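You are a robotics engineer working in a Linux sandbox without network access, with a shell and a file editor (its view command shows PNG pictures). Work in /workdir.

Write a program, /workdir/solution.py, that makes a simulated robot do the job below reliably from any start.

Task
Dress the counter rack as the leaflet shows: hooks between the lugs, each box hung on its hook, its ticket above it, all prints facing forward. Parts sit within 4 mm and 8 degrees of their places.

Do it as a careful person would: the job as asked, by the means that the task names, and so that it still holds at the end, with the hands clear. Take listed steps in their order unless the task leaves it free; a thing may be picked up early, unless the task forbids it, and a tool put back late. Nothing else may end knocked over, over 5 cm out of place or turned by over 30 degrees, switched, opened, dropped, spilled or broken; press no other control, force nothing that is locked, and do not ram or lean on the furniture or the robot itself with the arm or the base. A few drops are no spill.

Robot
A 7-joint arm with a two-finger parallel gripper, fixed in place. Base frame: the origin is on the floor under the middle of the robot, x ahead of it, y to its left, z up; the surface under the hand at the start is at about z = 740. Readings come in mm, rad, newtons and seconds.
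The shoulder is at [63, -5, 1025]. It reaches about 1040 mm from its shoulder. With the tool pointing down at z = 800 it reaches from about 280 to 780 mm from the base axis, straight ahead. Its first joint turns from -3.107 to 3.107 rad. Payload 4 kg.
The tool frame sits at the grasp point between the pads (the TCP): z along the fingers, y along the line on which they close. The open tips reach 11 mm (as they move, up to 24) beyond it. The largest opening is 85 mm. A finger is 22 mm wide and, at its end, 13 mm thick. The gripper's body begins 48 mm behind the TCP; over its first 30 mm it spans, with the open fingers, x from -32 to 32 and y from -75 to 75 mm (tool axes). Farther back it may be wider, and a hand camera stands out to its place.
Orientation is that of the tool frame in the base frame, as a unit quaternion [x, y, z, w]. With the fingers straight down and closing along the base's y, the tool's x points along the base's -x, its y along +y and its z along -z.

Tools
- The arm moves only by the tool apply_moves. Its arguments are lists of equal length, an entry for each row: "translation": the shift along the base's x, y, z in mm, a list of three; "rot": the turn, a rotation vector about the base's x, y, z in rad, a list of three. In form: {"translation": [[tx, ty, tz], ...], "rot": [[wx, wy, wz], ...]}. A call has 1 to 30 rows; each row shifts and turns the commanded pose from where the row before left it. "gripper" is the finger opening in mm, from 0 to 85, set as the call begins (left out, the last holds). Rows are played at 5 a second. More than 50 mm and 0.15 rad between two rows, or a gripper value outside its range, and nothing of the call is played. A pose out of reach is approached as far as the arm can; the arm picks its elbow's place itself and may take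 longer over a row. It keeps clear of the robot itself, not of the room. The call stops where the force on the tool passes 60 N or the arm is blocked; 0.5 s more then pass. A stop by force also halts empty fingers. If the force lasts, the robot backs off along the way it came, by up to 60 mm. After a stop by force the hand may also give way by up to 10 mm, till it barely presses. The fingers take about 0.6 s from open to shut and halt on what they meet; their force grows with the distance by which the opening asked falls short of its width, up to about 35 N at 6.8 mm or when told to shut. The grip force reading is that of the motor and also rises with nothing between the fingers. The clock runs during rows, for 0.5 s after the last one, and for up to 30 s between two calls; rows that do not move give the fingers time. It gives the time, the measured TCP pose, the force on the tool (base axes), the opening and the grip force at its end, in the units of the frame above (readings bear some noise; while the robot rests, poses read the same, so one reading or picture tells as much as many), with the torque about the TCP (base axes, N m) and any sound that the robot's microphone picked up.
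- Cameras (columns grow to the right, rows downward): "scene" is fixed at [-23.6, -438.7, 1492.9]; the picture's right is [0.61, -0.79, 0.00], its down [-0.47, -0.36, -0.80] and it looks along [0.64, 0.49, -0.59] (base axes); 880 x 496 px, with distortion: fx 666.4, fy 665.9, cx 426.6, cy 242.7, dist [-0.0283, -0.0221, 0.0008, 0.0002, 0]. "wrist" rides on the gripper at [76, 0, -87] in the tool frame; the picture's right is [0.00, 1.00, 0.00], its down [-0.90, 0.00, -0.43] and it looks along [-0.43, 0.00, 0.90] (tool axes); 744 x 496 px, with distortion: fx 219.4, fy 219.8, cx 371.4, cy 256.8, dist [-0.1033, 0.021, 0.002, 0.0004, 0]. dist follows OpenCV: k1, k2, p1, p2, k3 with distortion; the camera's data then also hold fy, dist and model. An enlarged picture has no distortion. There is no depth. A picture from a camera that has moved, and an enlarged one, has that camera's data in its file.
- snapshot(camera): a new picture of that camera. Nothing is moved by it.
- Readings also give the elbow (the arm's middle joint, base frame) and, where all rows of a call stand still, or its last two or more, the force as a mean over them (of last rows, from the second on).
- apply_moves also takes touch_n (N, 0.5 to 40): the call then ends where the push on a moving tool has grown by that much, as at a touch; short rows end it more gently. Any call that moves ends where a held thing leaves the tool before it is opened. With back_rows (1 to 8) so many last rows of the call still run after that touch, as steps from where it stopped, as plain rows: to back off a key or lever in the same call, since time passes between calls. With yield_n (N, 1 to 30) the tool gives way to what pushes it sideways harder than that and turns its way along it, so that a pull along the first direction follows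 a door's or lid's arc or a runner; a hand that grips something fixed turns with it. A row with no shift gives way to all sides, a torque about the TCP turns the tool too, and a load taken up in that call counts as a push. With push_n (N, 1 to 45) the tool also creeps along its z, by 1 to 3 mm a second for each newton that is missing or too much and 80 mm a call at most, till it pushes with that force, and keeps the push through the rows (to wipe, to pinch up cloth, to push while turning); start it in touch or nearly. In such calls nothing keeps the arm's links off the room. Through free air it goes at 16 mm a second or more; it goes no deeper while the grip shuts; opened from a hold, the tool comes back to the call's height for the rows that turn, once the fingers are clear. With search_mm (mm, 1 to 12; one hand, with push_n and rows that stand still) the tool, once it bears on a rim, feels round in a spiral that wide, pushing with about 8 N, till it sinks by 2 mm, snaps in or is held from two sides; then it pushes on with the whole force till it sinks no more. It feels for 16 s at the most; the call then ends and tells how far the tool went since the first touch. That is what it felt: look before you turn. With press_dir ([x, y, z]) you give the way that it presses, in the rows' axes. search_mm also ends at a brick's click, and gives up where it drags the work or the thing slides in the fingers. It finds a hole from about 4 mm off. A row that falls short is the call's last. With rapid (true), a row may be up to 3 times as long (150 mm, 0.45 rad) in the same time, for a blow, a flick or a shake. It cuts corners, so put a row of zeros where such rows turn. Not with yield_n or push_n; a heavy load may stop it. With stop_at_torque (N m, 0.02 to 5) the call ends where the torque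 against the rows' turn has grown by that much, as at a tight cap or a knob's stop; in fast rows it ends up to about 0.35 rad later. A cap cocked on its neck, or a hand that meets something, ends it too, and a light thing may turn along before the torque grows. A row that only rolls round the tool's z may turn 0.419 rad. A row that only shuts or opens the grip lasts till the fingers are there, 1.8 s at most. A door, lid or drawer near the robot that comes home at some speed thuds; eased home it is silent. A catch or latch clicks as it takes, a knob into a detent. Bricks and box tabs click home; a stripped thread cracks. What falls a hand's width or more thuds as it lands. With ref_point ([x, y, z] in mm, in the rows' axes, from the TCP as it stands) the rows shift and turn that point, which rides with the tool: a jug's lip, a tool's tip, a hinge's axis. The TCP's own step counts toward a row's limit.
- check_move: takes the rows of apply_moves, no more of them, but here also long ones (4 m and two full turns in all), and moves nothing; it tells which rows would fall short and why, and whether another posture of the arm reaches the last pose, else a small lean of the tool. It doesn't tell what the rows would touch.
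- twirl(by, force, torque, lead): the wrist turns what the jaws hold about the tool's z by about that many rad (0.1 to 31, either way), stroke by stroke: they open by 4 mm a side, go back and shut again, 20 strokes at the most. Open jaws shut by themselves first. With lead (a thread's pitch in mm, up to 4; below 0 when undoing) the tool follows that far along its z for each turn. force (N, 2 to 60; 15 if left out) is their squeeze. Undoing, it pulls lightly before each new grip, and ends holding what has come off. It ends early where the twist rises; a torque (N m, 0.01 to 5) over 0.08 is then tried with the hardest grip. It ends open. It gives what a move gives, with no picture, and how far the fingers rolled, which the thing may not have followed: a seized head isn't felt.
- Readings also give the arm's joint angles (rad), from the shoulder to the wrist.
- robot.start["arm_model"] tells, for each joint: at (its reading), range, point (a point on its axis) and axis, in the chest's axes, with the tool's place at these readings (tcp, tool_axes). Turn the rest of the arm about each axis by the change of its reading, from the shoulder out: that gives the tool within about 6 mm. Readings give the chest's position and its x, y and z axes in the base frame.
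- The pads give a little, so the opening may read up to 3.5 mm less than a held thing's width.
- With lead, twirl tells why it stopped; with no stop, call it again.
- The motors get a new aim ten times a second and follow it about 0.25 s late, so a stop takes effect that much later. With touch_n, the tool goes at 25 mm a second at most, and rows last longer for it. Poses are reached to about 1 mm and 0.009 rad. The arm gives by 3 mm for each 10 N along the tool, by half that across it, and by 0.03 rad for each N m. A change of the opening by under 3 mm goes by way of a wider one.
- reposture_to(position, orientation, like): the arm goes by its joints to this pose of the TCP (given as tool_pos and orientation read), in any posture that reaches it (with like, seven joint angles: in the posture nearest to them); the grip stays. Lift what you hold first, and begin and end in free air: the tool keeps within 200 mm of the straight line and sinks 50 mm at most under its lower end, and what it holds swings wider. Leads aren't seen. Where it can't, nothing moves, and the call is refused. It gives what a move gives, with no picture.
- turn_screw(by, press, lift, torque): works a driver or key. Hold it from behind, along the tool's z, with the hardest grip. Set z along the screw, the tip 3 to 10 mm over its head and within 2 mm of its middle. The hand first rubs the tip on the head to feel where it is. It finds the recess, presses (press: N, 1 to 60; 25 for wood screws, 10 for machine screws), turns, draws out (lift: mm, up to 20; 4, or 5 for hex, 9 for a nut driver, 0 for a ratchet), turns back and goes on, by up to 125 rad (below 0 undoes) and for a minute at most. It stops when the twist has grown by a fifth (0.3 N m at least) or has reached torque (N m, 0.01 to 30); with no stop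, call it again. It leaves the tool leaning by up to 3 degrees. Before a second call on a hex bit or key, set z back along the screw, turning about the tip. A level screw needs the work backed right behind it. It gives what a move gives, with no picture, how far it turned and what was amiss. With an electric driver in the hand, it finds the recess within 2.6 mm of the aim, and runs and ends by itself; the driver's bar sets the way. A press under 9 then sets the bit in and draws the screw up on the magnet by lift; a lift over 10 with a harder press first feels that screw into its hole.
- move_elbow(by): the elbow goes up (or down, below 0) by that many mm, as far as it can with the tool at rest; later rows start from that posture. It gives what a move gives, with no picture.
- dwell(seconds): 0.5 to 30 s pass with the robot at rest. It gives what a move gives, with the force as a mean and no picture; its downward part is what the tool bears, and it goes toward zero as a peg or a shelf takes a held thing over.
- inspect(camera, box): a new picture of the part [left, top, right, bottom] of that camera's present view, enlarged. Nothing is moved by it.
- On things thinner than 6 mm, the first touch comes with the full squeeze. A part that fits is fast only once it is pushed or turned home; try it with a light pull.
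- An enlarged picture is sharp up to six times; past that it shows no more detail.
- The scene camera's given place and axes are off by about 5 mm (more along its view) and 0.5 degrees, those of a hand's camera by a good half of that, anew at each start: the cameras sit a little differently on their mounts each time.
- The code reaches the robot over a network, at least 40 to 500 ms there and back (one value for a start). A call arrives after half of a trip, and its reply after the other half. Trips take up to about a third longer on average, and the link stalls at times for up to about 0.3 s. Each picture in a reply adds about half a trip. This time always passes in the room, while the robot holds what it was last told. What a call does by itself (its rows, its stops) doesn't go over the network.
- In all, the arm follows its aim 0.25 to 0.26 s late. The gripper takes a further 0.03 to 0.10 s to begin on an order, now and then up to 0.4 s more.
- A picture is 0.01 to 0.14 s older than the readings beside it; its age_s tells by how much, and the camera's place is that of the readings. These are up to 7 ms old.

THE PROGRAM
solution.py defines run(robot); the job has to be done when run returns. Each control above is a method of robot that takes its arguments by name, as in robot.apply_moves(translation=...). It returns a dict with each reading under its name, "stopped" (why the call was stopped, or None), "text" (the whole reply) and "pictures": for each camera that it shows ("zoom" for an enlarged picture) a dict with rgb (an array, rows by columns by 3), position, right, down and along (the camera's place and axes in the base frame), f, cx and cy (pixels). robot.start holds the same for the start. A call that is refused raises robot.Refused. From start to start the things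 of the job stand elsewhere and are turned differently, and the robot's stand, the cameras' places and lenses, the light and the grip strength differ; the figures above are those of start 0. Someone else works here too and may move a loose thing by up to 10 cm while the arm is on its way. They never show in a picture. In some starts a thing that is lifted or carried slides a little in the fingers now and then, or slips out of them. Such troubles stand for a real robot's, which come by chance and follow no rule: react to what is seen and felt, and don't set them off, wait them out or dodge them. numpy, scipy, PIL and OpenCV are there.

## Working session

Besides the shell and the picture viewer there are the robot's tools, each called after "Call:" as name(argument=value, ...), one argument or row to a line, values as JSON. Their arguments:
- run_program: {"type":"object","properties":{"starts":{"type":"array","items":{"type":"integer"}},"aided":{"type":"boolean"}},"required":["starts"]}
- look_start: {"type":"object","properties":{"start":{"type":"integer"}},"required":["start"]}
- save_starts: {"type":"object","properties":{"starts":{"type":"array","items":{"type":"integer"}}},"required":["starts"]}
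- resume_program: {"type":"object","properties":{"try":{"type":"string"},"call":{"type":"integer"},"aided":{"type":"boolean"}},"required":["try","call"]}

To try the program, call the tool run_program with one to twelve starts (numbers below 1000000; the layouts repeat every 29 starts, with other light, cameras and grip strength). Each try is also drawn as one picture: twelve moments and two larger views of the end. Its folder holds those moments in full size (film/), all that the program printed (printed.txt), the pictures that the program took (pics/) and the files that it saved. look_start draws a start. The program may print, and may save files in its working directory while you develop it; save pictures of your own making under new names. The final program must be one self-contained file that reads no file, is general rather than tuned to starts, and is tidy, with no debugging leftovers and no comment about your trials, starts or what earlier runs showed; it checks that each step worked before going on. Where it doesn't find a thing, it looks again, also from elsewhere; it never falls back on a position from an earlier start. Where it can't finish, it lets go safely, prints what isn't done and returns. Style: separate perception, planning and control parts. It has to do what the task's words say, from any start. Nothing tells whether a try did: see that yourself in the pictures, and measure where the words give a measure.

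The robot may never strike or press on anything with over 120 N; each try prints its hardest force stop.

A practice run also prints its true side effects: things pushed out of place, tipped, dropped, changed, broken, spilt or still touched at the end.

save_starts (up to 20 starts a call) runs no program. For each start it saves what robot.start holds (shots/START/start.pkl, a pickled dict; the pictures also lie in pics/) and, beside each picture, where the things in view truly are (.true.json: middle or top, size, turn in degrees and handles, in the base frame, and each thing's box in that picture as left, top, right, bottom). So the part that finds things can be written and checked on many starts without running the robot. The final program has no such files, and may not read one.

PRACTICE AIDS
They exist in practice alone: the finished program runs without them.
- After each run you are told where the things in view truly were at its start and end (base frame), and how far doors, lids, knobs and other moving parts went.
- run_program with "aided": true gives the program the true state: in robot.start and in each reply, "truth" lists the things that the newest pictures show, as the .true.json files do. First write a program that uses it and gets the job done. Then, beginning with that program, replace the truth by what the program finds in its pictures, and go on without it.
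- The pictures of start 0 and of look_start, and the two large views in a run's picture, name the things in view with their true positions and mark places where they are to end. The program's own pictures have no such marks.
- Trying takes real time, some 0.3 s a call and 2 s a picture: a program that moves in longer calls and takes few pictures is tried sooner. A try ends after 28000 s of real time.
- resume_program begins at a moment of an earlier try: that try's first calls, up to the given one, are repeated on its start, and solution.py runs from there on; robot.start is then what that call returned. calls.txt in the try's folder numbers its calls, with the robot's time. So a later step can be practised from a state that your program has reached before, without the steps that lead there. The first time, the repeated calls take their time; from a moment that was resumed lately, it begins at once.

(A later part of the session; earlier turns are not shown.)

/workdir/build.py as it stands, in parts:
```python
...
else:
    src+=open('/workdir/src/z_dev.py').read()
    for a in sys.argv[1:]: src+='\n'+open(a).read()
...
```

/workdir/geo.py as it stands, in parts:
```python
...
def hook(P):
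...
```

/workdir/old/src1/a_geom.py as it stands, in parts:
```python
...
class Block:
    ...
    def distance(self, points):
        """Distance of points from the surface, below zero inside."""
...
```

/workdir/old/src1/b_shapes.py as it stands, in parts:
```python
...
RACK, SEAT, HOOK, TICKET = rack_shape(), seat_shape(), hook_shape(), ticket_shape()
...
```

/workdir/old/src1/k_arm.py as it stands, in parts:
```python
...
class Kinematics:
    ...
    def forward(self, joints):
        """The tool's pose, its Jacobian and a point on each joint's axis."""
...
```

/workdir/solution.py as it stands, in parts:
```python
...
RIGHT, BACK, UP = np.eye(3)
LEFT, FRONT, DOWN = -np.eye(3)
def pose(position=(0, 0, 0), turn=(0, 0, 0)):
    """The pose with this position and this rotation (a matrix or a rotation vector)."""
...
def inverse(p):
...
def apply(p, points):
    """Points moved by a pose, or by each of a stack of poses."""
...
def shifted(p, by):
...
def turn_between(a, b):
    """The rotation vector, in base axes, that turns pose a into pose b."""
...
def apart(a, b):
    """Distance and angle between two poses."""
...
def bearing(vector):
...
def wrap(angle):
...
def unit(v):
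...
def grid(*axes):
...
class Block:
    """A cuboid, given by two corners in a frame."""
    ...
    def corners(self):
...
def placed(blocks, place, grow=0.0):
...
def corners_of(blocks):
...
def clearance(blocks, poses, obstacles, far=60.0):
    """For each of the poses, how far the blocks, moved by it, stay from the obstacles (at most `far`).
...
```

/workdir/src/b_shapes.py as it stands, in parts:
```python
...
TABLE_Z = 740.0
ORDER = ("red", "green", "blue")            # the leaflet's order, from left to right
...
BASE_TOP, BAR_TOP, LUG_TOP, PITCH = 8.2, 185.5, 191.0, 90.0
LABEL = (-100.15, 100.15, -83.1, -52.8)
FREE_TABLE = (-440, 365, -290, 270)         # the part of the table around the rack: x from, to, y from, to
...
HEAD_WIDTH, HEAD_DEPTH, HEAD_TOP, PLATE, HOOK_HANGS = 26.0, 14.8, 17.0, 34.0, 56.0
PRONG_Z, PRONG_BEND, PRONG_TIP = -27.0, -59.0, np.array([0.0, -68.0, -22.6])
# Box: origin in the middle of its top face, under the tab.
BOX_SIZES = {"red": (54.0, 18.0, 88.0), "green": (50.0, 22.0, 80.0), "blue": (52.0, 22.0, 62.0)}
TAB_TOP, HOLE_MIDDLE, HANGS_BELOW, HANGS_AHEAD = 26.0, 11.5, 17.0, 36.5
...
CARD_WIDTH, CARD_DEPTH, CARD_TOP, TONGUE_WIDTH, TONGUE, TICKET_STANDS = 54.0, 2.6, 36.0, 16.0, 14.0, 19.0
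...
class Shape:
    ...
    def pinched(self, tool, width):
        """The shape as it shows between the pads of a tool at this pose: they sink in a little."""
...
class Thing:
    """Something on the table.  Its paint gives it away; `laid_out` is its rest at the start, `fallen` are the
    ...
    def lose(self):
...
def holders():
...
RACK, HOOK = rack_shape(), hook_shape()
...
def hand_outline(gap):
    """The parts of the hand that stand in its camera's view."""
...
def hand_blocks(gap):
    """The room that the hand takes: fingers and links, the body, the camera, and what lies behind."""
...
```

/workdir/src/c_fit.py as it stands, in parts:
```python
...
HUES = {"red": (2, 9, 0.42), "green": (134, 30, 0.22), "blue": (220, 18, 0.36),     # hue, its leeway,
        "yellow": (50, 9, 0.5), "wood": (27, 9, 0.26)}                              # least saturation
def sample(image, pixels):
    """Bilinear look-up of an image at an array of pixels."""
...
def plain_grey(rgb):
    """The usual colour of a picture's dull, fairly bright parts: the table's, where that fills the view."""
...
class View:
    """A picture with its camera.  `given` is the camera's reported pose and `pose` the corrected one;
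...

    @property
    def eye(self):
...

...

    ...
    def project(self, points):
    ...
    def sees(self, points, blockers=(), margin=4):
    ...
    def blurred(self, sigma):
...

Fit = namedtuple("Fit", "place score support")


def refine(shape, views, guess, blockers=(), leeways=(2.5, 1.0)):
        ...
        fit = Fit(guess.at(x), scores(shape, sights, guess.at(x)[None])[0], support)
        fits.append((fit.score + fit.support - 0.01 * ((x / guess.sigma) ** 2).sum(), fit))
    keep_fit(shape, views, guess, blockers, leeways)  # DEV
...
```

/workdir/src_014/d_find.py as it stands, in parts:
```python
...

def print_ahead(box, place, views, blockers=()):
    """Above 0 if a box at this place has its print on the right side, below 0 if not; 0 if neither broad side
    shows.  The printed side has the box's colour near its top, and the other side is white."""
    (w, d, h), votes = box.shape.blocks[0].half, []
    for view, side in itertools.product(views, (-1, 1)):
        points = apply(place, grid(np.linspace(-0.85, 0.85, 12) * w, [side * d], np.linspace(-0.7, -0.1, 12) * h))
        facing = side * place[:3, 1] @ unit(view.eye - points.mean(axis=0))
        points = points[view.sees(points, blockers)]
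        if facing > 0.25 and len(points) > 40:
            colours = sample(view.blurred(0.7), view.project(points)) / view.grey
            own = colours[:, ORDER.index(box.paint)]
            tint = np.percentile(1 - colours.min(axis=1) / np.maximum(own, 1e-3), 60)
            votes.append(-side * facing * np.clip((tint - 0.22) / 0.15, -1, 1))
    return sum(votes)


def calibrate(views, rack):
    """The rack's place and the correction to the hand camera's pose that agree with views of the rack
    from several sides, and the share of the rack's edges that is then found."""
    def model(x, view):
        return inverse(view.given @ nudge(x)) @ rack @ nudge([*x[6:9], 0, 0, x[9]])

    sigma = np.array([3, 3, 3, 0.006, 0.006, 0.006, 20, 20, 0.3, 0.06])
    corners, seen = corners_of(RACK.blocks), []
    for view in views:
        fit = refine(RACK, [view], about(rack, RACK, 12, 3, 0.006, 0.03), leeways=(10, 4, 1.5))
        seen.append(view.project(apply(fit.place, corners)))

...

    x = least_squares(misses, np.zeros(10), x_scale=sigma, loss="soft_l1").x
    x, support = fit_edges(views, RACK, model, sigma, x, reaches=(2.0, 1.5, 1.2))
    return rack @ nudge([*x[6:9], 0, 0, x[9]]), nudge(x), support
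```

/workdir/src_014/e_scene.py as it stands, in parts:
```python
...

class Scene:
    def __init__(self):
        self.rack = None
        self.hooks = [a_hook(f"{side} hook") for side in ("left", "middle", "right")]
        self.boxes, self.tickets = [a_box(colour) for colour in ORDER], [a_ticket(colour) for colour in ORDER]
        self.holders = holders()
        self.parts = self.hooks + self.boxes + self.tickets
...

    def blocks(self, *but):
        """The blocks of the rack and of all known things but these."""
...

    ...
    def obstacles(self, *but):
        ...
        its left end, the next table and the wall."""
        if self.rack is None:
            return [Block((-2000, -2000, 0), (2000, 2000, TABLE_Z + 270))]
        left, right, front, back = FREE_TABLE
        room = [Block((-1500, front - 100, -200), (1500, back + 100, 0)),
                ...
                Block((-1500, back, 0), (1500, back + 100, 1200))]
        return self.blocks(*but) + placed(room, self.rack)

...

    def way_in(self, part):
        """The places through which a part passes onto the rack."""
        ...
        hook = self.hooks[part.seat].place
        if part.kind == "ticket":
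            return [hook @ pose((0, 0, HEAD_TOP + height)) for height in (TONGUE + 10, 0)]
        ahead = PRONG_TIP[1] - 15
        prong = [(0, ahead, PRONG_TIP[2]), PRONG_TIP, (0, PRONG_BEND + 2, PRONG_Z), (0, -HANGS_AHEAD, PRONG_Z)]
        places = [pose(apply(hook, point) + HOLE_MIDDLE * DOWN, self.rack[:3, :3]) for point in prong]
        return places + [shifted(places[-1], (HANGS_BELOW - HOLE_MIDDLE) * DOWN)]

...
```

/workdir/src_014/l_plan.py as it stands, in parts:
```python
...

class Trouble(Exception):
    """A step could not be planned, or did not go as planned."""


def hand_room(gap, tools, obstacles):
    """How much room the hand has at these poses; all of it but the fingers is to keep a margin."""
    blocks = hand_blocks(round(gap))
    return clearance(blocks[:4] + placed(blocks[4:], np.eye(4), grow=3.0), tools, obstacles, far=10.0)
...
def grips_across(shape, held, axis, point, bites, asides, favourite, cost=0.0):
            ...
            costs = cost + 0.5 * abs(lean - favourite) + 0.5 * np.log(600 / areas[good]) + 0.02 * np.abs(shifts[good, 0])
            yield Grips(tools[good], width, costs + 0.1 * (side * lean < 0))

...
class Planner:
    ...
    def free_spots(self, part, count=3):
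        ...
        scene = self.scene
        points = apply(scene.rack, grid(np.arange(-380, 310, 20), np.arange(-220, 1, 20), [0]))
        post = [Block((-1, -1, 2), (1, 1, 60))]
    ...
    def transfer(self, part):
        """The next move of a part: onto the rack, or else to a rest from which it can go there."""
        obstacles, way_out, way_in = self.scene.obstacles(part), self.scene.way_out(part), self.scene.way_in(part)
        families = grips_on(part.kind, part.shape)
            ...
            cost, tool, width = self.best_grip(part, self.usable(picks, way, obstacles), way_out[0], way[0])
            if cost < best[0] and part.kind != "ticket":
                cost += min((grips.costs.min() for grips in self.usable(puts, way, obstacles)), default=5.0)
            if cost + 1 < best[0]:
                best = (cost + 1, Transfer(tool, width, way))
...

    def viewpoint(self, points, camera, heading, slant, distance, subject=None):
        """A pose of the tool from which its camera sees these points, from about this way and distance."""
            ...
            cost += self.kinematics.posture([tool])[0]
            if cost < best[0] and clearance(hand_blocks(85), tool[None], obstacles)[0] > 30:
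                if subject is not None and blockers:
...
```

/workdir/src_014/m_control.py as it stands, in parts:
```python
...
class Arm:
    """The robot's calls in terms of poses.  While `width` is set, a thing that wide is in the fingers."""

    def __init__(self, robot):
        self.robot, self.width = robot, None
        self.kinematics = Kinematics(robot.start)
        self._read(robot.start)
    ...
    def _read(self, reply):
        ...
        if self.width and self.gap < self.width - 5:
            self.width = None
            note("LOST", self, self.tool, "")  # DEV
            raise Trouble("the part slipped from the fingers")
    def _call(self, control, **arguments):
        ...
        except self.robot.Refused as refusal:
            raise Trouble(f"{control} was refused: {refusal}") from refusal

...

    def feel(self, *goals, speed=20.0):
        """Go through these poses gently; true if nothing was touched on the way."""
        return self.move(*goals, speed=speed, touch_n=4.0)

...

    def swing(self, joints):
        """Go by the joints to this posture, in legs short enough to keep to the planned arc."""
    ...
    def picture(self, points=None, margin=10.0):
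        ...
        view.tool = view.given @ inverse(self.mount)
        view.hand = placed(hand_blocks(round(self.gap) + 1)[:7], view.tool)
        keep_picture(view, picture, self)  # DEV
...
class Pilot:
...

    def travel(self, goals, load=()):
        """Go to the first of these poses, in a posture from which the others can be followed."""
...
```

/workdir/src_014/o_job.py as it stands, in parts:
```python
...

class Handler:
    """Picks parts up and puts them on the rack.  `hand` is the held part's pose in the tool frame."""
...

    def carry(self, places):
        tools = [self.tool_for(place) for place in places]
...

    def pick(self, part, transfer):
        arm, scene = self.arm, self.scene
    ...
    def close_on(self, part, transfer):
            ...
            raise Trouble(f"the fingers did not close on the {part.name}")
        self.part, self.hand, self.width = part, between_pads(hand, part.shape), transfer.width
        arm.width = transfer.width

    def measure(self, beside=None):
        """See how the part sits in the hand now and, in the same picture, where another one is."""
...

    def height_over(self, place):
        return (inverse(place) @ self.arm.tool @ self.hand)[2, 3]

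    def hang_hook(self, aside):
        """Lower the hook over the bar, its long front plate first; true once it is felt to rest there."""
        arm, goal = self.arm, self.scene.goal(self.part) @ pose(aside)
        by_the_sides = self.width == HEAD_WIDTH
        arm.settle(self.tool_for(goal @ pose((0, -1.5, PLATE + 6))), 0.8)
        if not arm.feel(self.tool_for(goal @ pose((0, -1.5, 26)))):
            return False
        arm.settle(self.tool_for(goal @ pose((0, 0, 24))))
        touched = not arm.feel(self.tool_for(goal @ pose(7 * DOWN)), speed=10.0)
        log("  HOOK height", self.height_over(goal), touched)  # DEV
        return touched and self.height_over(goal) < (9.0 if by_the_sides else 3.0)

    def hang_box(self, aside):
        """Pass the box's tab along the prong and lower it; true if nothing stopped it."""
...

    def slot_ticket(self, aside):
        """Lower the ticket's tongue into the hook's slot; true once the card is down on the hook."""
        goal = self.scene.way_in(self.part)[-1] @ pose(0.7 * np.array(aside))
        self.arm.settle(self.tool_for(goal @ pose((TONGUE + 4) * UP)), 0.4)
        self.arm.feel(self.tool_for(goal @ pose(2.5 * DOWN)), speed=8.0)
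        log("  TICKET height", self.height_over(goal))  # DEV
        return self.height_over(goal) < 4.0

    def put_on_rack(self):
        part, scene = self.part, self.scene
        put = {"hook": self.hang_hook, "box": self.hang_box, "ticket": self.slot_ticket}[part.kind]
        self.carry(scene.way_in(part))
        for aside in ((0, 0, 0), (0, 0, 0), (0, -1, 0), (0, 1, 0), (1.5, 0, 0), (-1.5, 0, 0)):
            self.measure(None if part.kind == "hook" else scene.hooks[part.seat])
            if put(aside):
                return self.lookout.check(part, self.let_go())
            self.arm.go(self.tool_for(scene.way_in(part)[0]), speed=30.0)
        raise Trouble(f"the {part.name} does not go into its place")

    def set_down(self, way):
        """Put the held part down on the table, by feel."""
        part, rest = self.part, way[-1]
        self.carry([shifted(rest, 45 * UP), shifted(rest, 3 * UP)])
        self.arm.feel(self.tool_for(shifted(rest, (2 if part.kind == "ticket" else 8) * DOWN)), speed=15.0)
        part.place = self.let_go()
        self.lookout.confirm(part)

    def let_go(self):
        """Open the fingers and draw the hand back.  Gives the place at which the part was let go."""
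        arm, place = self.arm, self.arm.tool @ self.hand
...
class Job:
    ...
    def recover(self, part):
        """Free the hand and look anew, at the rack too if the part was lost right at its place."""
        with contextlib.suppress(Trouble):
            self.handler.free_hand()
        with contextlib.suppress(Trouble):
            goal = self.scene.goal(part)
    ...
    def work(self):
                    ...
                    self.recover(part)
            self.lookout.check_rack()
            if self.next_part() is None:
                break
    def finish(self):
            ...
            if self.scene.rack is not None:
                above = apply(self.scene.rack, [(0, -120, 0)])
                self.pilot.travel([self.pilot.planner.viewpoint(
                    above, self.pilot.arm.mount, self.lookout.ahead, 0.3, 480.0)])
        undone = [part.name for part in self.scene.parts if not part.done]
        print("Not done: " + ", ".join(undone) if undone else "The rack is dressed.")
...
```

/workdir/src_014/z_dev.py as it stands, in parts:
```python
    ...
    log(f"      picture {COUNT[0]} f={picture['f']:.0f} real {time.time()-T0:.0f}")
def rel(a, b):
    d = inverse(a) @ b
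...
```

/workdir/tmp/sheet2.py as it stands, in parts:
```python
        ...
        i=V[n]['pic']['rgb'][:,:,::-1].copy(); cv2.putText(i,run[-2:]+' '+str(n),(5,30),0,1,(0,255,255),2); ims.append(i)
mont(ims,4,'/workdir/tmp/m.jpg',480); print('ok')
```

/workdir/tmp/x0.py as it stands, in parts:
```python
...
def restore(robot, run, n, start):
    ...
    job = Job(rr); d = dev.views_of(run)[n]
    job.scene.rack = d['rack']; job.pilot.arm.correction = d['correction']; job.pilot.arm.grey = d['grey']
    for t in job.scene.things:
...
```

```bash
cd /workdir && cat > tmp/ed.py <<'E'
def sub(f,a,b):
    f='/workdir/src/'+f; s=open(f).read(); assert s.count(a)==1,(f,a,s.count(a)); open(f,'w').write(s.replace(a,b))
def cut(f,a,z,b):
    f='/workdir/src/'+f; s=open(f).read(); assert s.count(a)==1,(f,a,s.count(a)); i=s.index(a); j=len(s) if z is None else s.index(z,i+1); open(f,'w').write(s[:i]+b+s[j:])
E
python3 - <<'E'
import sys; sys.path.insert(0,'/workdir/tmp')
from ed import *
sub('b_shapes.py','PRONG_Z, PRONG_BEND, PRONG_TIP = -27.0, -59.0, np.array([0.0, -68.0, -22.6])\n','PRONG_Z, PRONG_BEND, PRONG_TIP = -27.0, -59.0, np.array([0.0, -68.0, -22.6])\nHOOK_DIP = 0.048                            # a box tips its hook forward by this much\n')
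sub('c_fit.py','Fit = namedtuple("Fit", "place score support")\n','''class Fit(namedtuple("Fit", "place score support")):
    """A place with its score and the share of the shape's edges that were found there."""

    @property
    def worth(self):
        return self.score + self.support

    @property
    def sure(self):
        return self.worth > 1.15
''')
sub('c_fit.py','fit.score + fit.support - 0.01','fit.worth - 0.01')
cut('d_find.py','def print_ahead(','def calibrate','''def print_ahead(box, place, views, blockers=()):
    """Above 0 if a box at this place has its print on the right side, below 0 if not; 0 if neither broad side
    shows.  The printed side has the box's colour in its upper half, and the other side is white."""
    (w, d, h), votes = box.shape.blocks[0].half, []
    for view, side in itertools.product(views, (-1, 1)):
        points = apply(place, grid(np.linspace(-0.8, 0.8, 12) * w, [side * d], np.linspace(-1.0, -0.25, 10) * h))
        facing = side * place[:3, 1] @ unit(view.eye - points.mean(axis=0))
        points = points[view.sees(points, blockers)]
        if facing > 0.3 and len(points) > 50:
            colours = sample(view.blurred(0.7), view.project(points)) / view.grey
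            tints = 1.5 * (colours[:, ORDER.index(box.paint)] - colours.mean(axis=1)) / (colours.max(axis=1) + 0.01)
            votes.append(-side * facing * np.clip((tints.mean() / HUES[box.paint][2] - 0.25) / 0.15, -1, 1))
    return sum(votes)


def levelled(place, shape, blocks):
    """The place set flat on the table, or on the low block under it, if it is nearly so."""
    middle, axis = apply(place, shape.middle), place[:3, np.abs(place[2, :3]).argmax()]
    turn = np.cross(axis, np.sign(axis[2]) * UP)
    flat = pose(middle, turn) @ pose(-middle) @ place
    floor = ground(pose([*middle[:2], TABLE_Z]), (0, 0, 0, 0), 1.0, blocks)[0, 0, 2]
    sunk = floor - apply(flat, corners_of(shape.blocks))[:, 2].min()
    return shifted(flat, sunk * UP) if abs(sunk) < 2.0 and np.linalg.norm(turn) < 0.07 else place


''')
sub('e_scene.py','''class Scene:
    def __init__(self):
        self.rack = None
''','''class Scene:
    """`rack` is the rack's place; `table` is where it first stood, and the rest of the room is known from there."""

    def __init__(self):
        self.rack = self.table = None
''')
sub('e_scene.py','''        if self.rack is None:
            return [Block((-2000, -2000, 0), (2000, 2000, TABLE_Z + 270))]
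''','''        if self.rack is None:
            return [Block((-2000, -2000, 0), (2000, 2000, TABLE_Z + 270))]
''')
sub('e_scene.py','placed(room, self.rack)','placed(room, self.rack if self.table is None else self.table)')
sub('e_scene.py','''    def way_in(self, part):''','''    def dipped(self, hook):
        """Where a hook on the bar is once its box has tipped it forward."""
        along = (inverse(self.goal(hook)) @ hook.place)[0, 3]
        return self.goal(hook) @ pose((along, -0.5, 0.15), HOOK_DIP * RIGHT)

    def way_in(self, part):''')
cut('e_scene.py','        ahead = PRONG_TIP[1] - 15\n','        places = [pose(apply(hook','''        slips_back = 2.5
        prong = [PRONG_TIP + 15 * FRONT, PRONG_TIP, (0, PRONG_BEND + 2, PRONG_Z), (0, -HANGS_AHEAD - slips_back, PRONG_Z)]
''')
sub('l_plan.py','costs + 0.1 * (side * lean < 0)','costs + 0.25 * (side * lean < 0)')
sub('l_plan.py','apply(scene.rack, grid(np.arange(-380, 310, 20), np.arange(-220, 1, 20), [0]))','apply(scene.table, grid(np.arange(-380, 310, 20), np.arange(-200, 1, 20), [0]))')
sub('l_plan.py','''            if cost < best[0] and part.kind != "ticket":
                cost += min((grips.costs.min() for grips in self.usable(puts, way, obstacles)), default=5.0)
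''','''            if part.kind == "ticket":
                cost += 3.0 + (np.sign(way[1][2, 2]) < 0)
            elif cost < best[0]:
                cost += min((grips.costs.min() for grips in self.usable(puts, way, obstacles)), default=5.0)
''')
sub('l_plan.py','''        """The next move of a part: onto the rack, or else to a rest from which it can go there."""''','''        """The next move of a part: onto the rack, or else to a rest from which it can go there.
        A ticket's rests lean back, so that it falls over with its print up."""''')
sub('l_plan.py','cost += 3.0 + (np.sign(way[1][2, 2]) < 0)','cost += 3.0')
sub('l_plan.py','def viewpoint(self, points, camera, heading, slant, distance, subject=None):','def viewpoint(self, points, camera, load, heading, slant, distance, subject=None):')
sub('l_plan.py','clearance(hand_blocks(85), tool[None], obstacles)[0] > 30','clearance(hand_blocks(85) + load, tool[None], obstacles)[0] > 30')
sub('l_plan.py','''class Trouble(Exception):
    """A step could not be planned, or did not go as planned."""
''','''class Trouble(Exception):
    """A step could not be planned, or did not go as planned."""


class Refusal(Trouble):
    """The robot did not take a call."""
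''')
M='m_control.py'
sub(M,'''    """The robot's calls in terms of poses.  While `width` is set, a thing that wide is in the fingers."""

    def __init__(self, robot):
        self.robot, self.width = robot, None
''','''    """The robot's calls in terms of poses.  While `width` is set, a thing that wide is in the fingers,
    and `load` lists its blocks in the tool frame."""

    def __init__(self, robot):
        self.robot, self.width, self.load = robot, None, []
''')
sub(M,'''            self.width = None
            note("LOST"''','''            self.width, self.load = None, []
            note("LOST"''')
sub(M,'raise Trouble(f"{control} was refused: {refusal}") from refusal','raise Refusal(f"{control} was refused: {refusal}") from refusal')
sub(M,'''    def feel(self, *goals, speed=20.0):
        """Go through these poses gently; true if nothing was touched on the way."""
        return self.move(*goals, speed=speed, touch_n=4.0)''','''    def feel(self, *goals, speed=20.0, force=4.0):
        """Go through these poses gently; true if nothing was touched on the way."""
        return self.move(*goals, speed=speed, touch_n=force)''')
sub(M,'''        self.width = None
        self._rows(np.zeros((4, 3))''','''        self.width, self.load = None, []
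        self._rows(np.zeros((4, 3))''')
cut(M,'    def swing(self, joints):','    @property','''    def swing(self, joints, stride=1.0):
        """Go by the joints to this posture, in legs short enough to keep to the planned arc.
        A leg that is refused is split."""
        legs = int(np.ceil(np.max(np.abs(joints - self.joints) / (0.7, 0.5, 0.7, 0.7, 1.0, 1.0, 1.5)) / stride - 0.01))
        for posture in np.linspace(self.joints, joints, legs + 1)[1:]:
            tool = self.kinematics.tools(posture[None])[0]
            try:
                self._call("reposture_to", position=tool[:3, 3].tolist(), like=posture.tolist(),
                           orientation=Rotation.from_matrix(tool[:3, :3]).as_quat().tolist())
            except Refusal:
                log("  REFUSED", self.joints, posture, stride)  # DEV
                if stride < 0.1:
                    raise
                self.swing(posture, stride / 3)
            note("swing", self, tool, f"{self.joints} off {np.abs(self.joints - posture).max():.2f}")  # DEV
            if self.stopped or apart(self.tool, tool)[0] > 15:
                raise Trouble(f"a swing was cut short: {self.stopped}")

''')
sub(M,'placed(hand_blocks(round(self.gap) + 1)[:7], view.tool)','placed(hand_outline(self.gap), view.tool)')
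cut(M,'    def travel(self, goals, load=()):',None,'''    def travel(self, goals, proceed=lambda: True):
        """Go to the first of these poses, in a posture from which the others can be followed.  Before it
        leaves free air the hand asks whether to proceed; true if it did."""
        arm = self.arm
        blocks = hand_blocks(round(arm.gap)) + arm.load
        way_out, joints, way_in = self.planner.route(arm.tool, arm.joints, goals, blocks, self.scene.obstacles())
        arm.go(*way_out)
        arm.swing(joints)
        if not proceed():
            return False
        arm.go(*way_in, speed=100.0)
        return True

    def face(self, points, heading, slant, distance, subject=None):
        """Bring the hand camera to see these points from about this way and distance."""
        camera = self.arm.mount @ self.arm.correction
        self.travel([self.planner.viewpoint(points, camera, self.arm.load, heading, slant, distance, subject)])

    def look_here(self, points, margin=10.0):
        view = self.arm.picture(points, margin)
        view.hand += placed(self.arm.load, view.tool)
        return view

    def look(self, points, headings, slant, distance, subject=None, margin=10.0):
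        """Pictures of these points, from as many of these headings as can be reached."""
        views = []
        for heading in headings:
            try:
                self.face(points, heading, slant, distance, subject)
            except Trouble as trouble:
                print(f"A view is left out: {trouble}")
                continue
            views.append(self.look_here(points, margin))
        return views
''')
E
cat > src/n_lookout.py <<'E'


# ======================================================================================
# Control: looking for things, and looking whether they are where they should be
# ======================================================================================

LIKELY = 0.42               # the least score of a search that is worth a closer look


class Lookout:
    def __init__(self, pilot):
        self.pilot, self.arm, self.scene = pilot, pilot.arm, pilot.scene

    @property
    def ahead(self):
        """The heading from the rack's front toward its back."""
        return bearing(self.scene.rack[:3, 1])

    def stand_back(self):
        self.pilot.face(apply(self.scene.rack, [(0, -110, 0)]), self.ahead, 0.3, 460.0)

    def _overviews(self):
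        """Pictures of the whole table, from both cameras and with the arm in various places."""
        for heading in (None, 0.0, 0.8, -0.8, 1.5, -1.5):
            if heading is not None:
                spot = pose(TABLE_Z * UP, heading * UP) @ pose(560 * RIGHT)
                yield from self.pilot.look(apply(spot, grid((-450, 450), (-450, 450), [0])), [heading], 0.3, 520.0)
            yield View(self.arm.robot.snapshot(camera="scene")["pictures"]["scene"])

    def find_rack(self):
        """Find the rack, and with it the hand camera's true place.  What hangs on the rack goes with it."""
        scene, before, rack = self.scene, self.scene.rack, Thing("rack", RACK, "yellow")
        label_rest = [pose(-np.mean(LABEL[2:]) * BACK)]
        table = ground(pose(TABLE_Z * UP), (-1000, 1000, -1000, 1000), 10.0, [])
        for overview in self._overviews():
            fits = search(rack, label_rest, [overview], table, step=10.0)
            log("RACK", [round(float(f.score), 2) for f in fits])  # DEV
            if not fits or fits[0].score < LIKELY:
                continue
            scene.move_rack(pose([*fits[0].place[:2, 3], TABLE_Z], bearing(fits[0].place[:3, 0]) * UP))
            points = apply(scene.rack, [(x, y, z) for x in (-135, 135) for y, z in ((-90, 0), (0, LUG_TOP))])
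            views = self.pilot.look(points, self.ahead + np.array([-1.4, 0, 1.4]), 0.1, 290.0, margin=20.0)
            if len(views) > 1:
                place, correction, support = calibrate(views, scene.rack, scene.taken())
                log("CALIB", place.tolist(), correction[:3, 3], turn_between(np.eye(4), correction) * 1000, support)  # DEV
                if support > (0.8 if before is None else 0.65):
                    scene.move_rack(place)
                    if before is None:
                        scene.table, self.arm.correction = place, correction
                    return
            scene.move_rack(before)
        raise Trouble("the rack was not found")

    def rack_stands(self, views=None):
        """Whether the rack is still where it was, as seen in these views or from where the hand is."""
        scene = self.scene
        views = views or [self.pilot.look_here(corners_of(placed(RACK.blocks, scene.rack)))]
        fit = refine(RACK, views, about(scene.rack, RACK, 2.0, 0.2, 0.001, 0.01), scene.taken())
        log(f"  RACK again {fit.score:.2f} {fit.support:.2f}", rel(scene.rack, fit.place))  # DEV
        return fit.sure and apart(fit.place, scene.rack)[0] < 2.5

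    def _tiles(self, y, slant):
        table = self.scene.table
        tiles = [apply(table, grid((x - 190, x + 190), (y - 195, y + 195), [0])) for x in (-300, -150, 0, 150, 280)]
        nearer_first = 1 if apply(inverse(table), self.arm.tool[:3, 3])[0] < 0 else -1
        views = [view for tile in tiles[::nearer_first]
                 for view in self.pilot.look(tile, [bearing(table[:3, 1])], slant, 430.0)]
        if len(views) < 3:
            raise Trouble("the table cannot be looked over")
        self.arm.grey = np.median([plain_grey(view.rgb) for view in views], axis=0)
        for view in views:
            view.grey = self.arm.grey
        return views

    def _ticket_views(self):
        """A picture along the ticket holder, in which the tickets show their faces."""
        holder = self.scene.holders[1]
        if holder.place is None or all(ticket.done for ticket in self.scene.tickets):
            return []
        along = holder.place[:3, 1] * np.sign(holder.place[:3, 1] @ self.scene.table[:3, 1])
        return self.pilot.look(corners_of(holder.blocks()), [bearing(along)], 0.5, 340.0, holder, 45.0)

    def fit(self, thing, views, place, slide=2.0, sink=0.4, lean=0.02, turn=0.03, blockers=()):
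        """The thing's fit near a place, in those of the views that show it."""
        views, others = showing(views, apply(place, thing.shape.middle), -30) or views, self.scene.blocks(thing)
        guess = about(place, thing.shape, slide, sink, lean, turn)
        fit = refine(thing.shape, views, guess, others + list(blockers), (2.5, 1.0) if slide > 1 else (1.0,))
        if thing.kind != "hook":
            fit = fit._replace(place=levelled(fit.place, thing.shape, others))
        show(thing, views, fit, place)  # DEV
        return fit

    def survey(self):
        """Look over the table: check what is known and seek what is not."""
        scene = self.scene
        if self.arm.gap < 80:
            self.stand_back()
            self.arm.grip(85)
        views = self._tiles(-95, 0.3)
        if not self.rack_stands(views):
            self.find_rack()
        self._recheck(scene.boxes + scene.holders + scene.hooks, views)
        self._seek_all(scene.boxes + scene.holders, views)
        views += self._ticket_views()
        self._recheck(scene.tickets, views)
        self._seek_all(scene.tickets + scene.hooks, views)
        for elsewhere in ((90, 0.3), (-60, 0.75)):
            if any(part.place is None and part.tries < MOST_TRIES for part in scene.parts):
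                self._seek_all(scene.things, self._tiles(*elsewhere))

    def _recheck(self, things, views):
        for thing in things:
            if thing.place is not None and not thing.done and showing(views, thing.middle()):
                fit = self.fit(thing, views, thing.place)
                thing.place = fit.place
                if not fit.sure:
                    thing.lose()

    def _searches(self, thing):
        """Where to seek a thing, likeliest first: rests, and a frame with an area in it."""
        scene = self.scene
        holder = {"hook": scene.holders[0], "ticket": scene.holders[1]}.get(thing.kind)
        if holder is not None and holder.place is not None:
            area = (-80, 80, -5, 5) if thing.kind == "hook" else (-5, 5, -50, 50)
            yield thing.laid_out, pose(holder.place[:3, 3], bearing(holder.place[:3, 0]) * UP), area
        elif thing.last_seen is None or thing.kind in ("box", "holder"):
            yield thing.laid_out, scene.table, FREE_TABLE
        if thing.fallen and thing.last_seen is not None:
            x, y, _ = apply(inverse(scene.table) @ thing.last_seen, thing.shape.middle)
            yield thing.fallen, scene.table, (x - 160, x + 160, y - 160, y + 160)
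        if thing.fallen:
            yield thing.fallen, scene.table, np.add(FREE_TABLE, (-60, 150, 0, 0))

    def _seek_all(self, things, views):
        for thing in things:
            if thing.place is None and thing.tries < MOST_TRIES:
                thing.place = self._seek(thing, views)

    def _seek(self, thing, views):
        scene, best = self.scene, Fit(None, 0.0, 0.0)
        for rests, frame, area in self._searches(thing):
            loose = rests is thing.fallen
            points = ground(frame, area, 5.0, scene.blocks(thing) if loose else [])
            fits = search(thing, rests, views, points, scene.blocks(thing), scene.taken(thing))
            log("SEEK", thing.name, loose, [(round(float(f.score), 2), where(scene, f.place)) for f in fits])  # DEV
            for rough in (fit for fit in fits[:3] if fit.score > LIKELY):
                fit = None if loose else self._right_way_round(thing, self.fit(thing, views, rough.place), views)
                if fit is None or fit.worth < 1.4:
                    fit = self._look_closely(thing, rough.place, loose)
                best = max(best, fit, key=lambda fit: fit.worth)
                if best.worth > 1.35:
                    return best.place
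        return best.place if best.sure else None

    def _right_way_round(self, thing, fit, views):
        """For a box, the fit with its print on the side where the views show it; None if they do not tell."""
        vote = print_ahead(thing, fit.place, views, self.scene.blocks(thing)) if thing.kind == "box" else 1.0
        log("  print", vote)  # DEV
        if abs(vote) < 0.2:
            return None
        return fit if vote > 0 else self.fit(thing, views, fit.place @ pose(turn=np.pi * UP))

    def _look_closely(self, thing, place, loose):
        """A thing's fit near a place, from two close views; those of a box face one of its broad sides."""
        scene, middle, broad = self.scene, apply(place, thing.shape.middle), place[:3, 1]
        heading = bearing(middle - self.arm.kinematics.shoulder)
        if thing.kind == "box" and abs(broad[2]) < 0.6:
            heading += wrap(2 * (bearing(broad) - heading)) / 2
        points = apply(place, corners_of(thing.shape.blocks))
        views = self.pilot.look(points, [heading - 0.5, heading + 0.5], 0.55, 320.0, thing, 25.0)
        if loose and views:
            spot = ground(pose([*middle[:2], TABLE_Z]), (-24, 24, -24, 24), 4.0, scene.blocks(thing))
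            fits = search(thing, thing.fallen, views, spot, scene.blocks(thing), scene.taken(thing), step=4.0)
            fits = [self.fit(thing, views, fit.place, 1.5, 1.5, 0.05, 0.05) for fit in fits[:3]]
        else:
            fits = [self.fit(thing, views, place)] if views else []
        fit = max(fits, key=lambda fit: fit.worth + fit.score, default=Fit(place, 0.0, 0.0))
        return self._right_way_round(thing, fit, views) or fit

    def confirm(self, part):
        """Check from where the hand is that a part has not moved, and sharpen its place."""
        views = [self.pilot.look_here(corners_of(part.blocks()), 14.0)]
        fit = self.fit(part, views, part.place)
        turned = part.kind == "box" and print_ahead(part, fit.place, views, self.scene.blocks(part)) < -0.3
        if turned or not fit.sure or apart(fit.place, part.place)[0] > 6:
            part.lose()
            raise Trouble(f"the {part.name} is not as it was seen before")
        part.place = fit.place

    def front_views(self, parts):
        points = np.vstack([apply(self.scene.goal(part), corners_of(part.shape.blocks)) for part in parts])
        return self.pilot.look(points, [self.ahead - 0.5, self.ahead + 0.5], 0.8, 290.0, margin=15.0)

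    def judge(self, part, views, place):
        """Find a part near a place on the rack and note whether it sits as it should."""
        if not views:
            return
        fit = self.fit(part, views, place, 2.5, 1.5, 0.06, 0.04)
        if fit.worth < 1.4 and part.kind == "box":
            fit = max(fit, self.fit(part, views, place, 12.0, 4.0, 0.08, 0.15), key=lambda fit: fit.worth)
        part.place = (self._right_way_round(part, fit, views) or fit).place
        part.done = self.scene.misfit(part) < (1.0 if part.done else 0.95)
        log("  JUDGE", part.name, f"{fit.score:.2f} misfit {self.scene.misfit(part):.2f}", rel(self.scene.goal(part), part.place))  # DEV
        if not fit.sure:
            part.lose()

    def check(self, part, place):
        """Judge a part that was let go on the rack: from where the hand is and, in doubt, from the front."""
        self.judge(part, [self.pilot.look_here(apply(place, corners_of(part.shape.blocks)), 14.0)], place)
        if not part.done and (part.place is None or part.kind != "ticket"):
            self.judge(part, self.front_views([part]), place)

    def check_rack(self):
        """Judge all that is on the rack, from the front."""
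        self.stand_back()
        if not self.rack_stands():
            self.find_rack()
        for seat in range(3):
            parts = [part for part in self.scene.parts if part.seat == seat and part.done]
            views = self.front_views(parts) if parts else []
            for part in parts:
                self.judge(part, views, part.place)
E
python3 - <<'E'
import sys; sys.path.insert(0,'/workdir/tmp')
from ed import *
sub('e_scene.py','''    def blocks(self, *but):''','''    def move_rack(self, place):
        """Note a new place of the rack; what is on it goes with it."""
        for part in self.parts:
            if part.done:
                part.place = place @ inverse(self.rack) @ part.place
        self.rack = place

    def blocks(self, *but):''')
sub('d_find.py','def calibrate(views, rack):','def calibrate(views, rack, blockers):')
sub('d_find.py','about(rack, RACK, 12, 3, 0.006, 0.03), leeways=(10, 4, 1.5))','about(rack, RACK, 12, 3, 0.006, 0.03), blockers, leeways=(10, 4, 1.5))')
sub('d_find.py','x, reaches=(2.0, 1.5, 1.2))','x, (2.0, 1.5, 1.2), blockers)')
J='o_job.py'
cut(J,'    def carry(self, places):','    def pick(','''    def carry(self, places, proceed=lambda: True):
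        tools = [self.tool_for(place) for place in places]
        return self.pilot.travel(tools + [tools[-1] @ pose(STAND_OFF * DOWN)], proceed)

    def hold(self, hand):
        self.hand = between_pads(hand, self.part.shape)
        self.arm.width, self.arm.load = self.width, placed(self.part.shape.blocks, self.hand)

''')
sub(J,'''        self.part, self.hand, self.width = part, between_pads(hand, part.shape), transfer.width
        arm.width = transfer.width
''','''        self.part, self.width = part, transfer.width
        self.hold(hand)
''')
cut(J,'    def measure(self, beside=None):','    def height_over','''    def measure(self, hook=None):
        """See how the part sits in the hand now and, in the same picture, where the hook for it is."""
        arm, part, scene = self.arm, self.part, self.scene
        points = apply(arm.tool @ self.hand, corners_of(part.shape.blocks))
        view = arm.picture(points if hook is None else np.vstack([points, hook.blocks()[0].corners()]))
        shape, fits = part.shape.pinched(inverse(self.hand), self.width), []
        for sigma in ((0.4, 1.0, 5.0, 0.04, 0.012, 0.012), (0.4, 6.0, 8.0, 0.2, 0.02, 0.02)):
            guess = Guess(view.tool @ self.hand, pad_frame(view.tool, self.width), sigma)
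            fits.append(refine(shape, [view], guess, scene.blocks()))
            show(part, [view], fits[-1], guess.place, "held")  # DEV
            if fits[-1].worth > 1.4:
                break
        fit = max(fits, key=lambda fit: fit.worth)
        if not fit.sure:
            raise Trouble(f"the {part.name} sits oddly in the fingers")
        self.hold(inverse(view.tool) @ fit.place)
        if hook is not None:
            place = scene.dipped(hook) if scene.boxes[hook.seat].done else hook.place
            fit = self.lookout.fit(hook, [view], place, 0.7, 0.15, 0.008, 0.008, placed(arm.load, view.tool))
            hook.place = fit.place if fit.sure else place

''')
cut(J,'    def hang_hook(self, aside):','    def hang_box','''    def hang_hook(self, aside):
        """Lower the hook over the bar, with its long front plate as a guide; true once it is felt to rest there."""
        arm, goal = self.arm, self.scene.goal(self.part) @ pose(aside)
        by_the_sides = self.width == HEAD_WIDTH
        arm.settle(self.tool_for(goal @ pose((0, -1.5, PLATE + 6))), 0.8)
        if not arm.feel(self.tool_for(goal @ pose((0, -1.5, 26)))):
            return False
        arm.settle(self.tool_for(goal @ pose((0, 0, 24))))
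        touched = not arm.feel(self.tool_for(goal @ pose(7 * DOWN)), speed=10.0, force=6.0)
        log("  HOOK height", self.height_over(goal), touched)  # DEV
        return touched and self.height_over(goal) < (9.0 if by_the_sides else 3.0)

''')
cut(J,'    def slot_ticket(self, aside):','    def set_down','''    def slot_ticket(self, aside):
        """Lower the ticket's tongue into the hook's slot and set it down against the slot's front wall,
        where it cannot tip forward; true once it is down."""
        arm, goal = self.arm, self.scene.way_in(self.part)[-1] @ pose(0.7 * np.array(aside))
        arm.settle(self.tool_for(goal @ pose((TONGUE + 4) * UP)), 0.4)
        arm.feel(self.tool_for(goal @ pose(3 * UP)), speed=8.0)
        log("  TICKET height", self.height_over(goal))  # DEV
        if self.height_over(goal) > 8.0:
            return False
        goal = self.scene.way_in(self.part)[-1] @ pose(TICKET_PUSH * FRONT, TICKET_LEAN * LEFT)
        arm.go(self.tool_for(goal @ pose(3 * UP)), speed=10.0)
        arm.feel(self.tool_for(goal @ pose(2.5 * DOWN)), speed=8.0)
        log("  TICKET down", self.height_over(goal), self.scene.rack[:3, :3].T @ arm.reply["contact_force"])  # DEV
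        return self.height_over(goal) < 3.0

    def put_on_rack(self):
        part, scene = self.part, self.scene
        put = {"hook": self.hang_hook, "box": self.hang_box, "ticket": self.slot_ticket}[part.kind]
        if not self.carry(scene.way_in(part), self.lookout.rack_stands):
            self.lookout.find_rack()
            self.carry(scene.way_in(part))
        for aside in ((0, 0, 0), (0, 0, 0), (1.5, 0, 0), (-1.5, 0, 0), (0, -1, 0), (0, 1, 0)):
            self.measure(None if part.kind == "hook" else scene.hooks[part.seat])
            if put(aside):
                return self.lookout.check(part, self.let_go())
            self.arm.go(self.tool_for(scene.way_in(part)[0]), speed=30.0)
        raise Trouble(f"the {part.name} does not go into its place")

''')
sub(J,'class Handler:','TICKET_PUSH, TICKET_LEAN = 1.5, 0.03\n\n\nclass Handler:')
cut(J,'''                above = apply(self.scene.rack''','        undone =','''                self.lookout.stand_back()
''')
sub(J,'''            self.lookout.check_rack()
''','''            with contextlib.suppress(Trouble):
                self.lookout.check_rack()
''')
sub('z_dev.py','def rel(a, b):','''def keep_fit(shape, views, guess, blockers, leeways):
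    with open("refits.pkl", "ab") as f:
        pickle.dump(dict(marks=shape.marks if shape is not RACK else None, pics=[getattr(v, 'n', 0) for v in views], guess=(guess.place, guess.frame, guess.sigma), blockers=[(b.frame, b.half) for b in blockers], leeways=leeways), f)
def rel(a, b):''')
E
sed -i "s/job.scene.rack = d\['rack'\];/job.scene.rack = job.scene.table = d['rack'];/" tmp/x0.py
cat > tmp/x3.py <<'E'
def run(robot):
    global TICKET_PUSH, TICKET_LEAN
    job, d = restore(robot, '014_start2', 64, 2)
    arm, S, H, L = job.pilot.arm, job.scene, job.handler, job.lookout
    part = S.tickets[2]
    for TICKET_PUSH, TICKET_LEAN in [(1.5, 0.03), (1.5, 0.0), (2.2, 0.06), (1.0, 0.03)] * 3:
        log('TRY', TICKET_PUSH, TICKET_LEAN)
        part.done = False
        try: job.handle(part)
        except Trouble as e: log('TROUBLE', e); job.recover(part)
E
python3 build.py tmp/x0.py tmp/x3.py && python3 -m pyflakes solution.py 2>&1 | head
```

```text
1921 lines
python3.13: No module named pyflakes
```

Call:
resume_program(
  try="014_start2",
  call=360,
  aided=true,
)

```text
start 2: the program ran to its end; ended at 1450 s after 384 calls; force stops 0; side effects: none; picture: runs/019_start2/film.png
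truly, at the start (base frame, mm): display hook middle [108.0, 490.0, 787.0], turned -23.0 degrees; crayon box middle [337.0, 268.0, 797.0], turned -23.0 degrees; hook ticket middle [541.0, 232.0, 770.0], turned -41.0 degrees; display hook middle [158.0, 469.0, 787.0], turned -23.0 degrees; chalk box middle [407.0, 279.0, 793.0], turned -64.0 degrees; hook ticket middle [563.0, 257.0, 770.0], turned -41.0 degrees; display hook middle [207.0, 448.0, 787.0], turned -23.0 degrees; paper clip box middle [360.0, 344.0, 784.0], turned -53.0 degrees; hook ticket middle [516.0, 203.0, 770.0], turned -41.0 degrees; hook holder middle [165.0, 487.0, 768.0], turned -23.0 degrees; number two tile middle [-33.0, 641.0, 776.0], turned -45.0 degrees; number one tile middle [-1.0, 711.0, 776.0], turned -45.0 degrees; counter rack middle [441.0, 434.0, 835.0], turned -45.0 degrees; number five tile middle [-70.0, 678.0, 776.0], turned -45.0 degrees
truly, at the end (base frame, mm): display hook middle [499.0, 363.0, 915.0], turned -45.0 degrees; crayon box middle [369.0, 490.0, 849.0], turned -45.0 degrees; hook ticket middle [541.0, 232.0, 770.0], turned -41.0 degrees; display hook middle [434.0, 428.0, 915.0], turned -45.0 degrees; chalk box middle [433.0, 427.0, 853.0], turned -44.0 degrees; hook ticket middle [563.0, 257.0, 770.0], turned -41.0 degrees; display hook middle [370.0, 491.0, 915.0], turned -45.0 degrees; paper clip box middle [508.0, 373.0, 863.0], turned -45.0 degrees; hook ticket middle [520.0, 383.0, 954.0], turned -45.0 degrees; counter rack middle [441.0, 434.0, 835.0], turned -45.0 degrees; ticket holder middle [540.0, 231.0, 749.0], turned -41.0 degrees
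```

```bash
cd /workdir && grep -E "^TRY|TICKET|JUDGE|TROUBLE|RACK|right hook|REFUS" runs/019_start2/log.txt | cut -c1-150
```

```text
TRY 1.5 0.03
  RACK again 0.69 0.94 [ 0.9 -0.5 -0. ] [-0. -0. -0.]
    fit right hook pics [5] score 0.74 sup 0.91 moved [ 0. -1.  0.] [ 0.3 -0.3  0.1] TRUE err [ 0.1 -0.   0.4] tilt 3/3
  TICKET height 3.2040255203292674
  TICKET down 0.07123802263165757 [0.22 2.76 3.5 ]
  JUDGE blue ticket 0.88 misfit 0.78 [-0.1 -2.7 -0.6] [ 1.7 -0.1  0. ]
TRY 1.5 0.0
  RACK again 0.66 0.97 [ 1.  -0.5 -0. ] [-0. -0.  0.]
    fit right hook pics [11] score 0.75 sup 0.81 moved [ 0.7 -0.6 -0. ] [ 0.3  0.3 -0. ] TRUE err [-0.1 -0.3  0.4] tilt 3/3
  TICKET height 2.217511971464944
  TICKET down 0.03588574048734472 [ 0.07 -0.07  1.3 ]
  JUDGE blue ticket 0.85 misfit 0.82 [ 0.9 -2.5  0.1] [3.2 0.3 0.4]
TRY 2.2 0.06
  RACK again 0.69 0.95 [ 0.8 -0.1 -0. ] [-0.  0. -0.]
    fit right hook pics [17] score 0.74 sup 0.90 moved [ 0.2 -1.1  0. ] [ 0.2 -0.3  0.1] TRUE err [ 0.3 -0.8  0.5] tilt 3/3
  TICKET height 2.647378960984618
  TICKET down 2.4814358016258886 [-0.55  3.11 -1.6 ]
  JUDGE blue ticket 0.88 misfit 1.16 [ 0.3 -2.3  3.2] [5.6 0.5 0. ]
TRY 1.0 0.03
  RACK again 0.64 0.94 [ 0.8 -0.6 -0.1] [ 0.  -0.  -0.1]
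    fit right hook pics [23] score 0.74 sup 0.79 moved [-0.6 -0.7 -0. ] [ 0.3  0.3 -0.1] TRUE err [0.2 0.3 0.4] tilt 3/3
  TICKET height 2.277283426904642
  TICKET down 0.6819013959488522 [0.93 4.03 1.  ]
  JUDGE blue ticket 0.87 misfit 0.80 [-0.3 -2.8 -0.3] [ 2.1 -0.1 -0.5]
TRY 1.5 0.03
  RACK again 0.62 0.94 [ 0.9 -0.5 -0.1] [-0. -0. -0.]
    fit right hook pics [29] score 0.76 sup 0.82 moved [ 0.4 -0.9  0. ] [ 0.3 -0.2  0.1] TRUE err [ 0.1 -0.6  0.5] tilt 3/3
  TICKET height 3.9009083917405647
  TICKET down -0.08903241257559458 [-0.13  4.1   0.5 ]
  JUDGE blue ticket 0.82 misfit 1.01 [ 0.6 -3.6 -0.1] [2.2 0.  0. ]
TRY 1.5 0.0
  RACK again 0.64 0.97 [ 0.7 -0.6 -0.1] [-0.  -0.  -0.1]
    fit right hook pics [35] score 0.77 sup 0.93 moved [ 0.7 -0.8 -0. ] [ 0.2 -0.3  0.1] TRUE err [0.1 0.2 0.5] tilt 3/3
  TICKET height 3.7517789413734732
  TICKET down -0.3819228435104449 [-0.77  3.61 -0.2 ]
  JUDGE blue ticket 0.81 misfit 1.03 [ 0.9 -3.3 -0.4] [ 3.6 -0.4 -0.1]
TRY 2.2 0.06
  RACK again 0.63 0.95 [ 0.7 -0.5 -0.1] [ 0.  0. -0.]
    fit right hook pics [41] score 0.72 sup 0.89 moved [-0.2 -0.8 -0. ] [ 0.2 -0.3  0.1] TRUE err [-0.1  0.2  0.5] tilt 3/3
  TICKET height 2.5087746911994806
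  TICKET down 0.15228177962227463 [-0.27  3.11 -1.5 ]
  JUDGE blue ticket 0.86 misfit 0.87 [ 1.2 -2.2 -0.2] [5.3 0.1 0. ]
TRY 1.0 0.03
  RACK again 0.64 0.93 [ 0.8 -0.5  0. ] [ 0.  0. -0.]
    fit right hook pics [47] score 0.73 sup 0.91 moved [ 0.1 -0.8  0. ] [ 0.3  0.3 -0.1] TRUE err [-0.2  0.2  0.4] tilt 3/3
  TICKET height 3.426689056338301
  TICKET down -0.24648187886170803 [0.15 1.56 1.4 ]
  JUDGE blue ticket 0.86 misfit 0.98 [ 1.5 -3.2  0. ] [2.1 0.  0. ]
TRY 1.5 0.03
  RACK again 0.66 0.95 [ 0.7 -0.7 -0. ] [ 0. -0. -0.]
    fit right hook pics [53] score 0.71 sup 0.86 moved [ 0.8 -1.   0. ] [ 0.2 -0.2  0.2] TRUE err [ 0.2 -0.7  0.5] tilt 3/3
  TICKET height 3.6942928278126175
  TICKET down -0.2717867655903312 [-0.55  4.1   2.3 ]
  JUDGE blue ticket 0.86 misfit 0.94 [ 1.5 -3.1 -0. ] [ 1.8 -0.4  0.5]
TRY 1.5 0.0
  RACK again 0.61 0.96 [ 0.7 -0.3  0.1] [ 0.  0. -0.]
    fit right hook pics [59] score 0.71 sup 0.91 moved [-0.1 -0.8 -0. ] [ 0.3 -0.4  0.1] TRUE err [ 0.  -0.5  0.4] tilt 3/3
  TICKET height 2.2922489885183346
  TICKET down 0.35013098457055847 [-1.61  3.89  1.3 ]
  JUDGE blue ticket 0.85 misfit 1.04 [ 2.3 -2.8 -0.1] [ 3.4 -0.2  0.1]
TRY 2.2 0.06
  RACK again 0.66 0.97 [ 0.8 -0.4 -0.1] [ 0.  0. -0.]
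    fit right hook pics [65] score 0.73 sup 0.88 moved [-0.  -0.7 -0. ] [-0.   0.3 -0.1] TRUE err [-0.2 -0.5  0.6] tilt 3/2
  TICKET height 3.812819765695771
  TICKET down -0.21791054991508219 [-1.19  4.6   3.2 ]
  JUDGE blue ticket 0.83 misfit 1.10 [ 1.8 -3.7 -0.6] [ 1.4 -0.   0.1]
TRY 1.0 0.03
  RACK again 0.62 0.94 [ 0.7 -0.1 -0. ] [ 0.  0. -0.]
    fit right hook pics [71] score 0.72 sup 0.82 moved [ 0.2 -0.8  0. ] [ 0.3 -0.2  0.2] TRUE err [ 0.2 -0.5  0.4] tilt 3/3
  TICKET height 2.378678945378141
  TICKET down -0.20997404312419832 [1.07 2.19 2.1 ]
  JUDGE blue ticket 0.84 misfit 1.07 [ 2.3 -3.2 -0.2] [ 2.2 -0.3  0.2]
```

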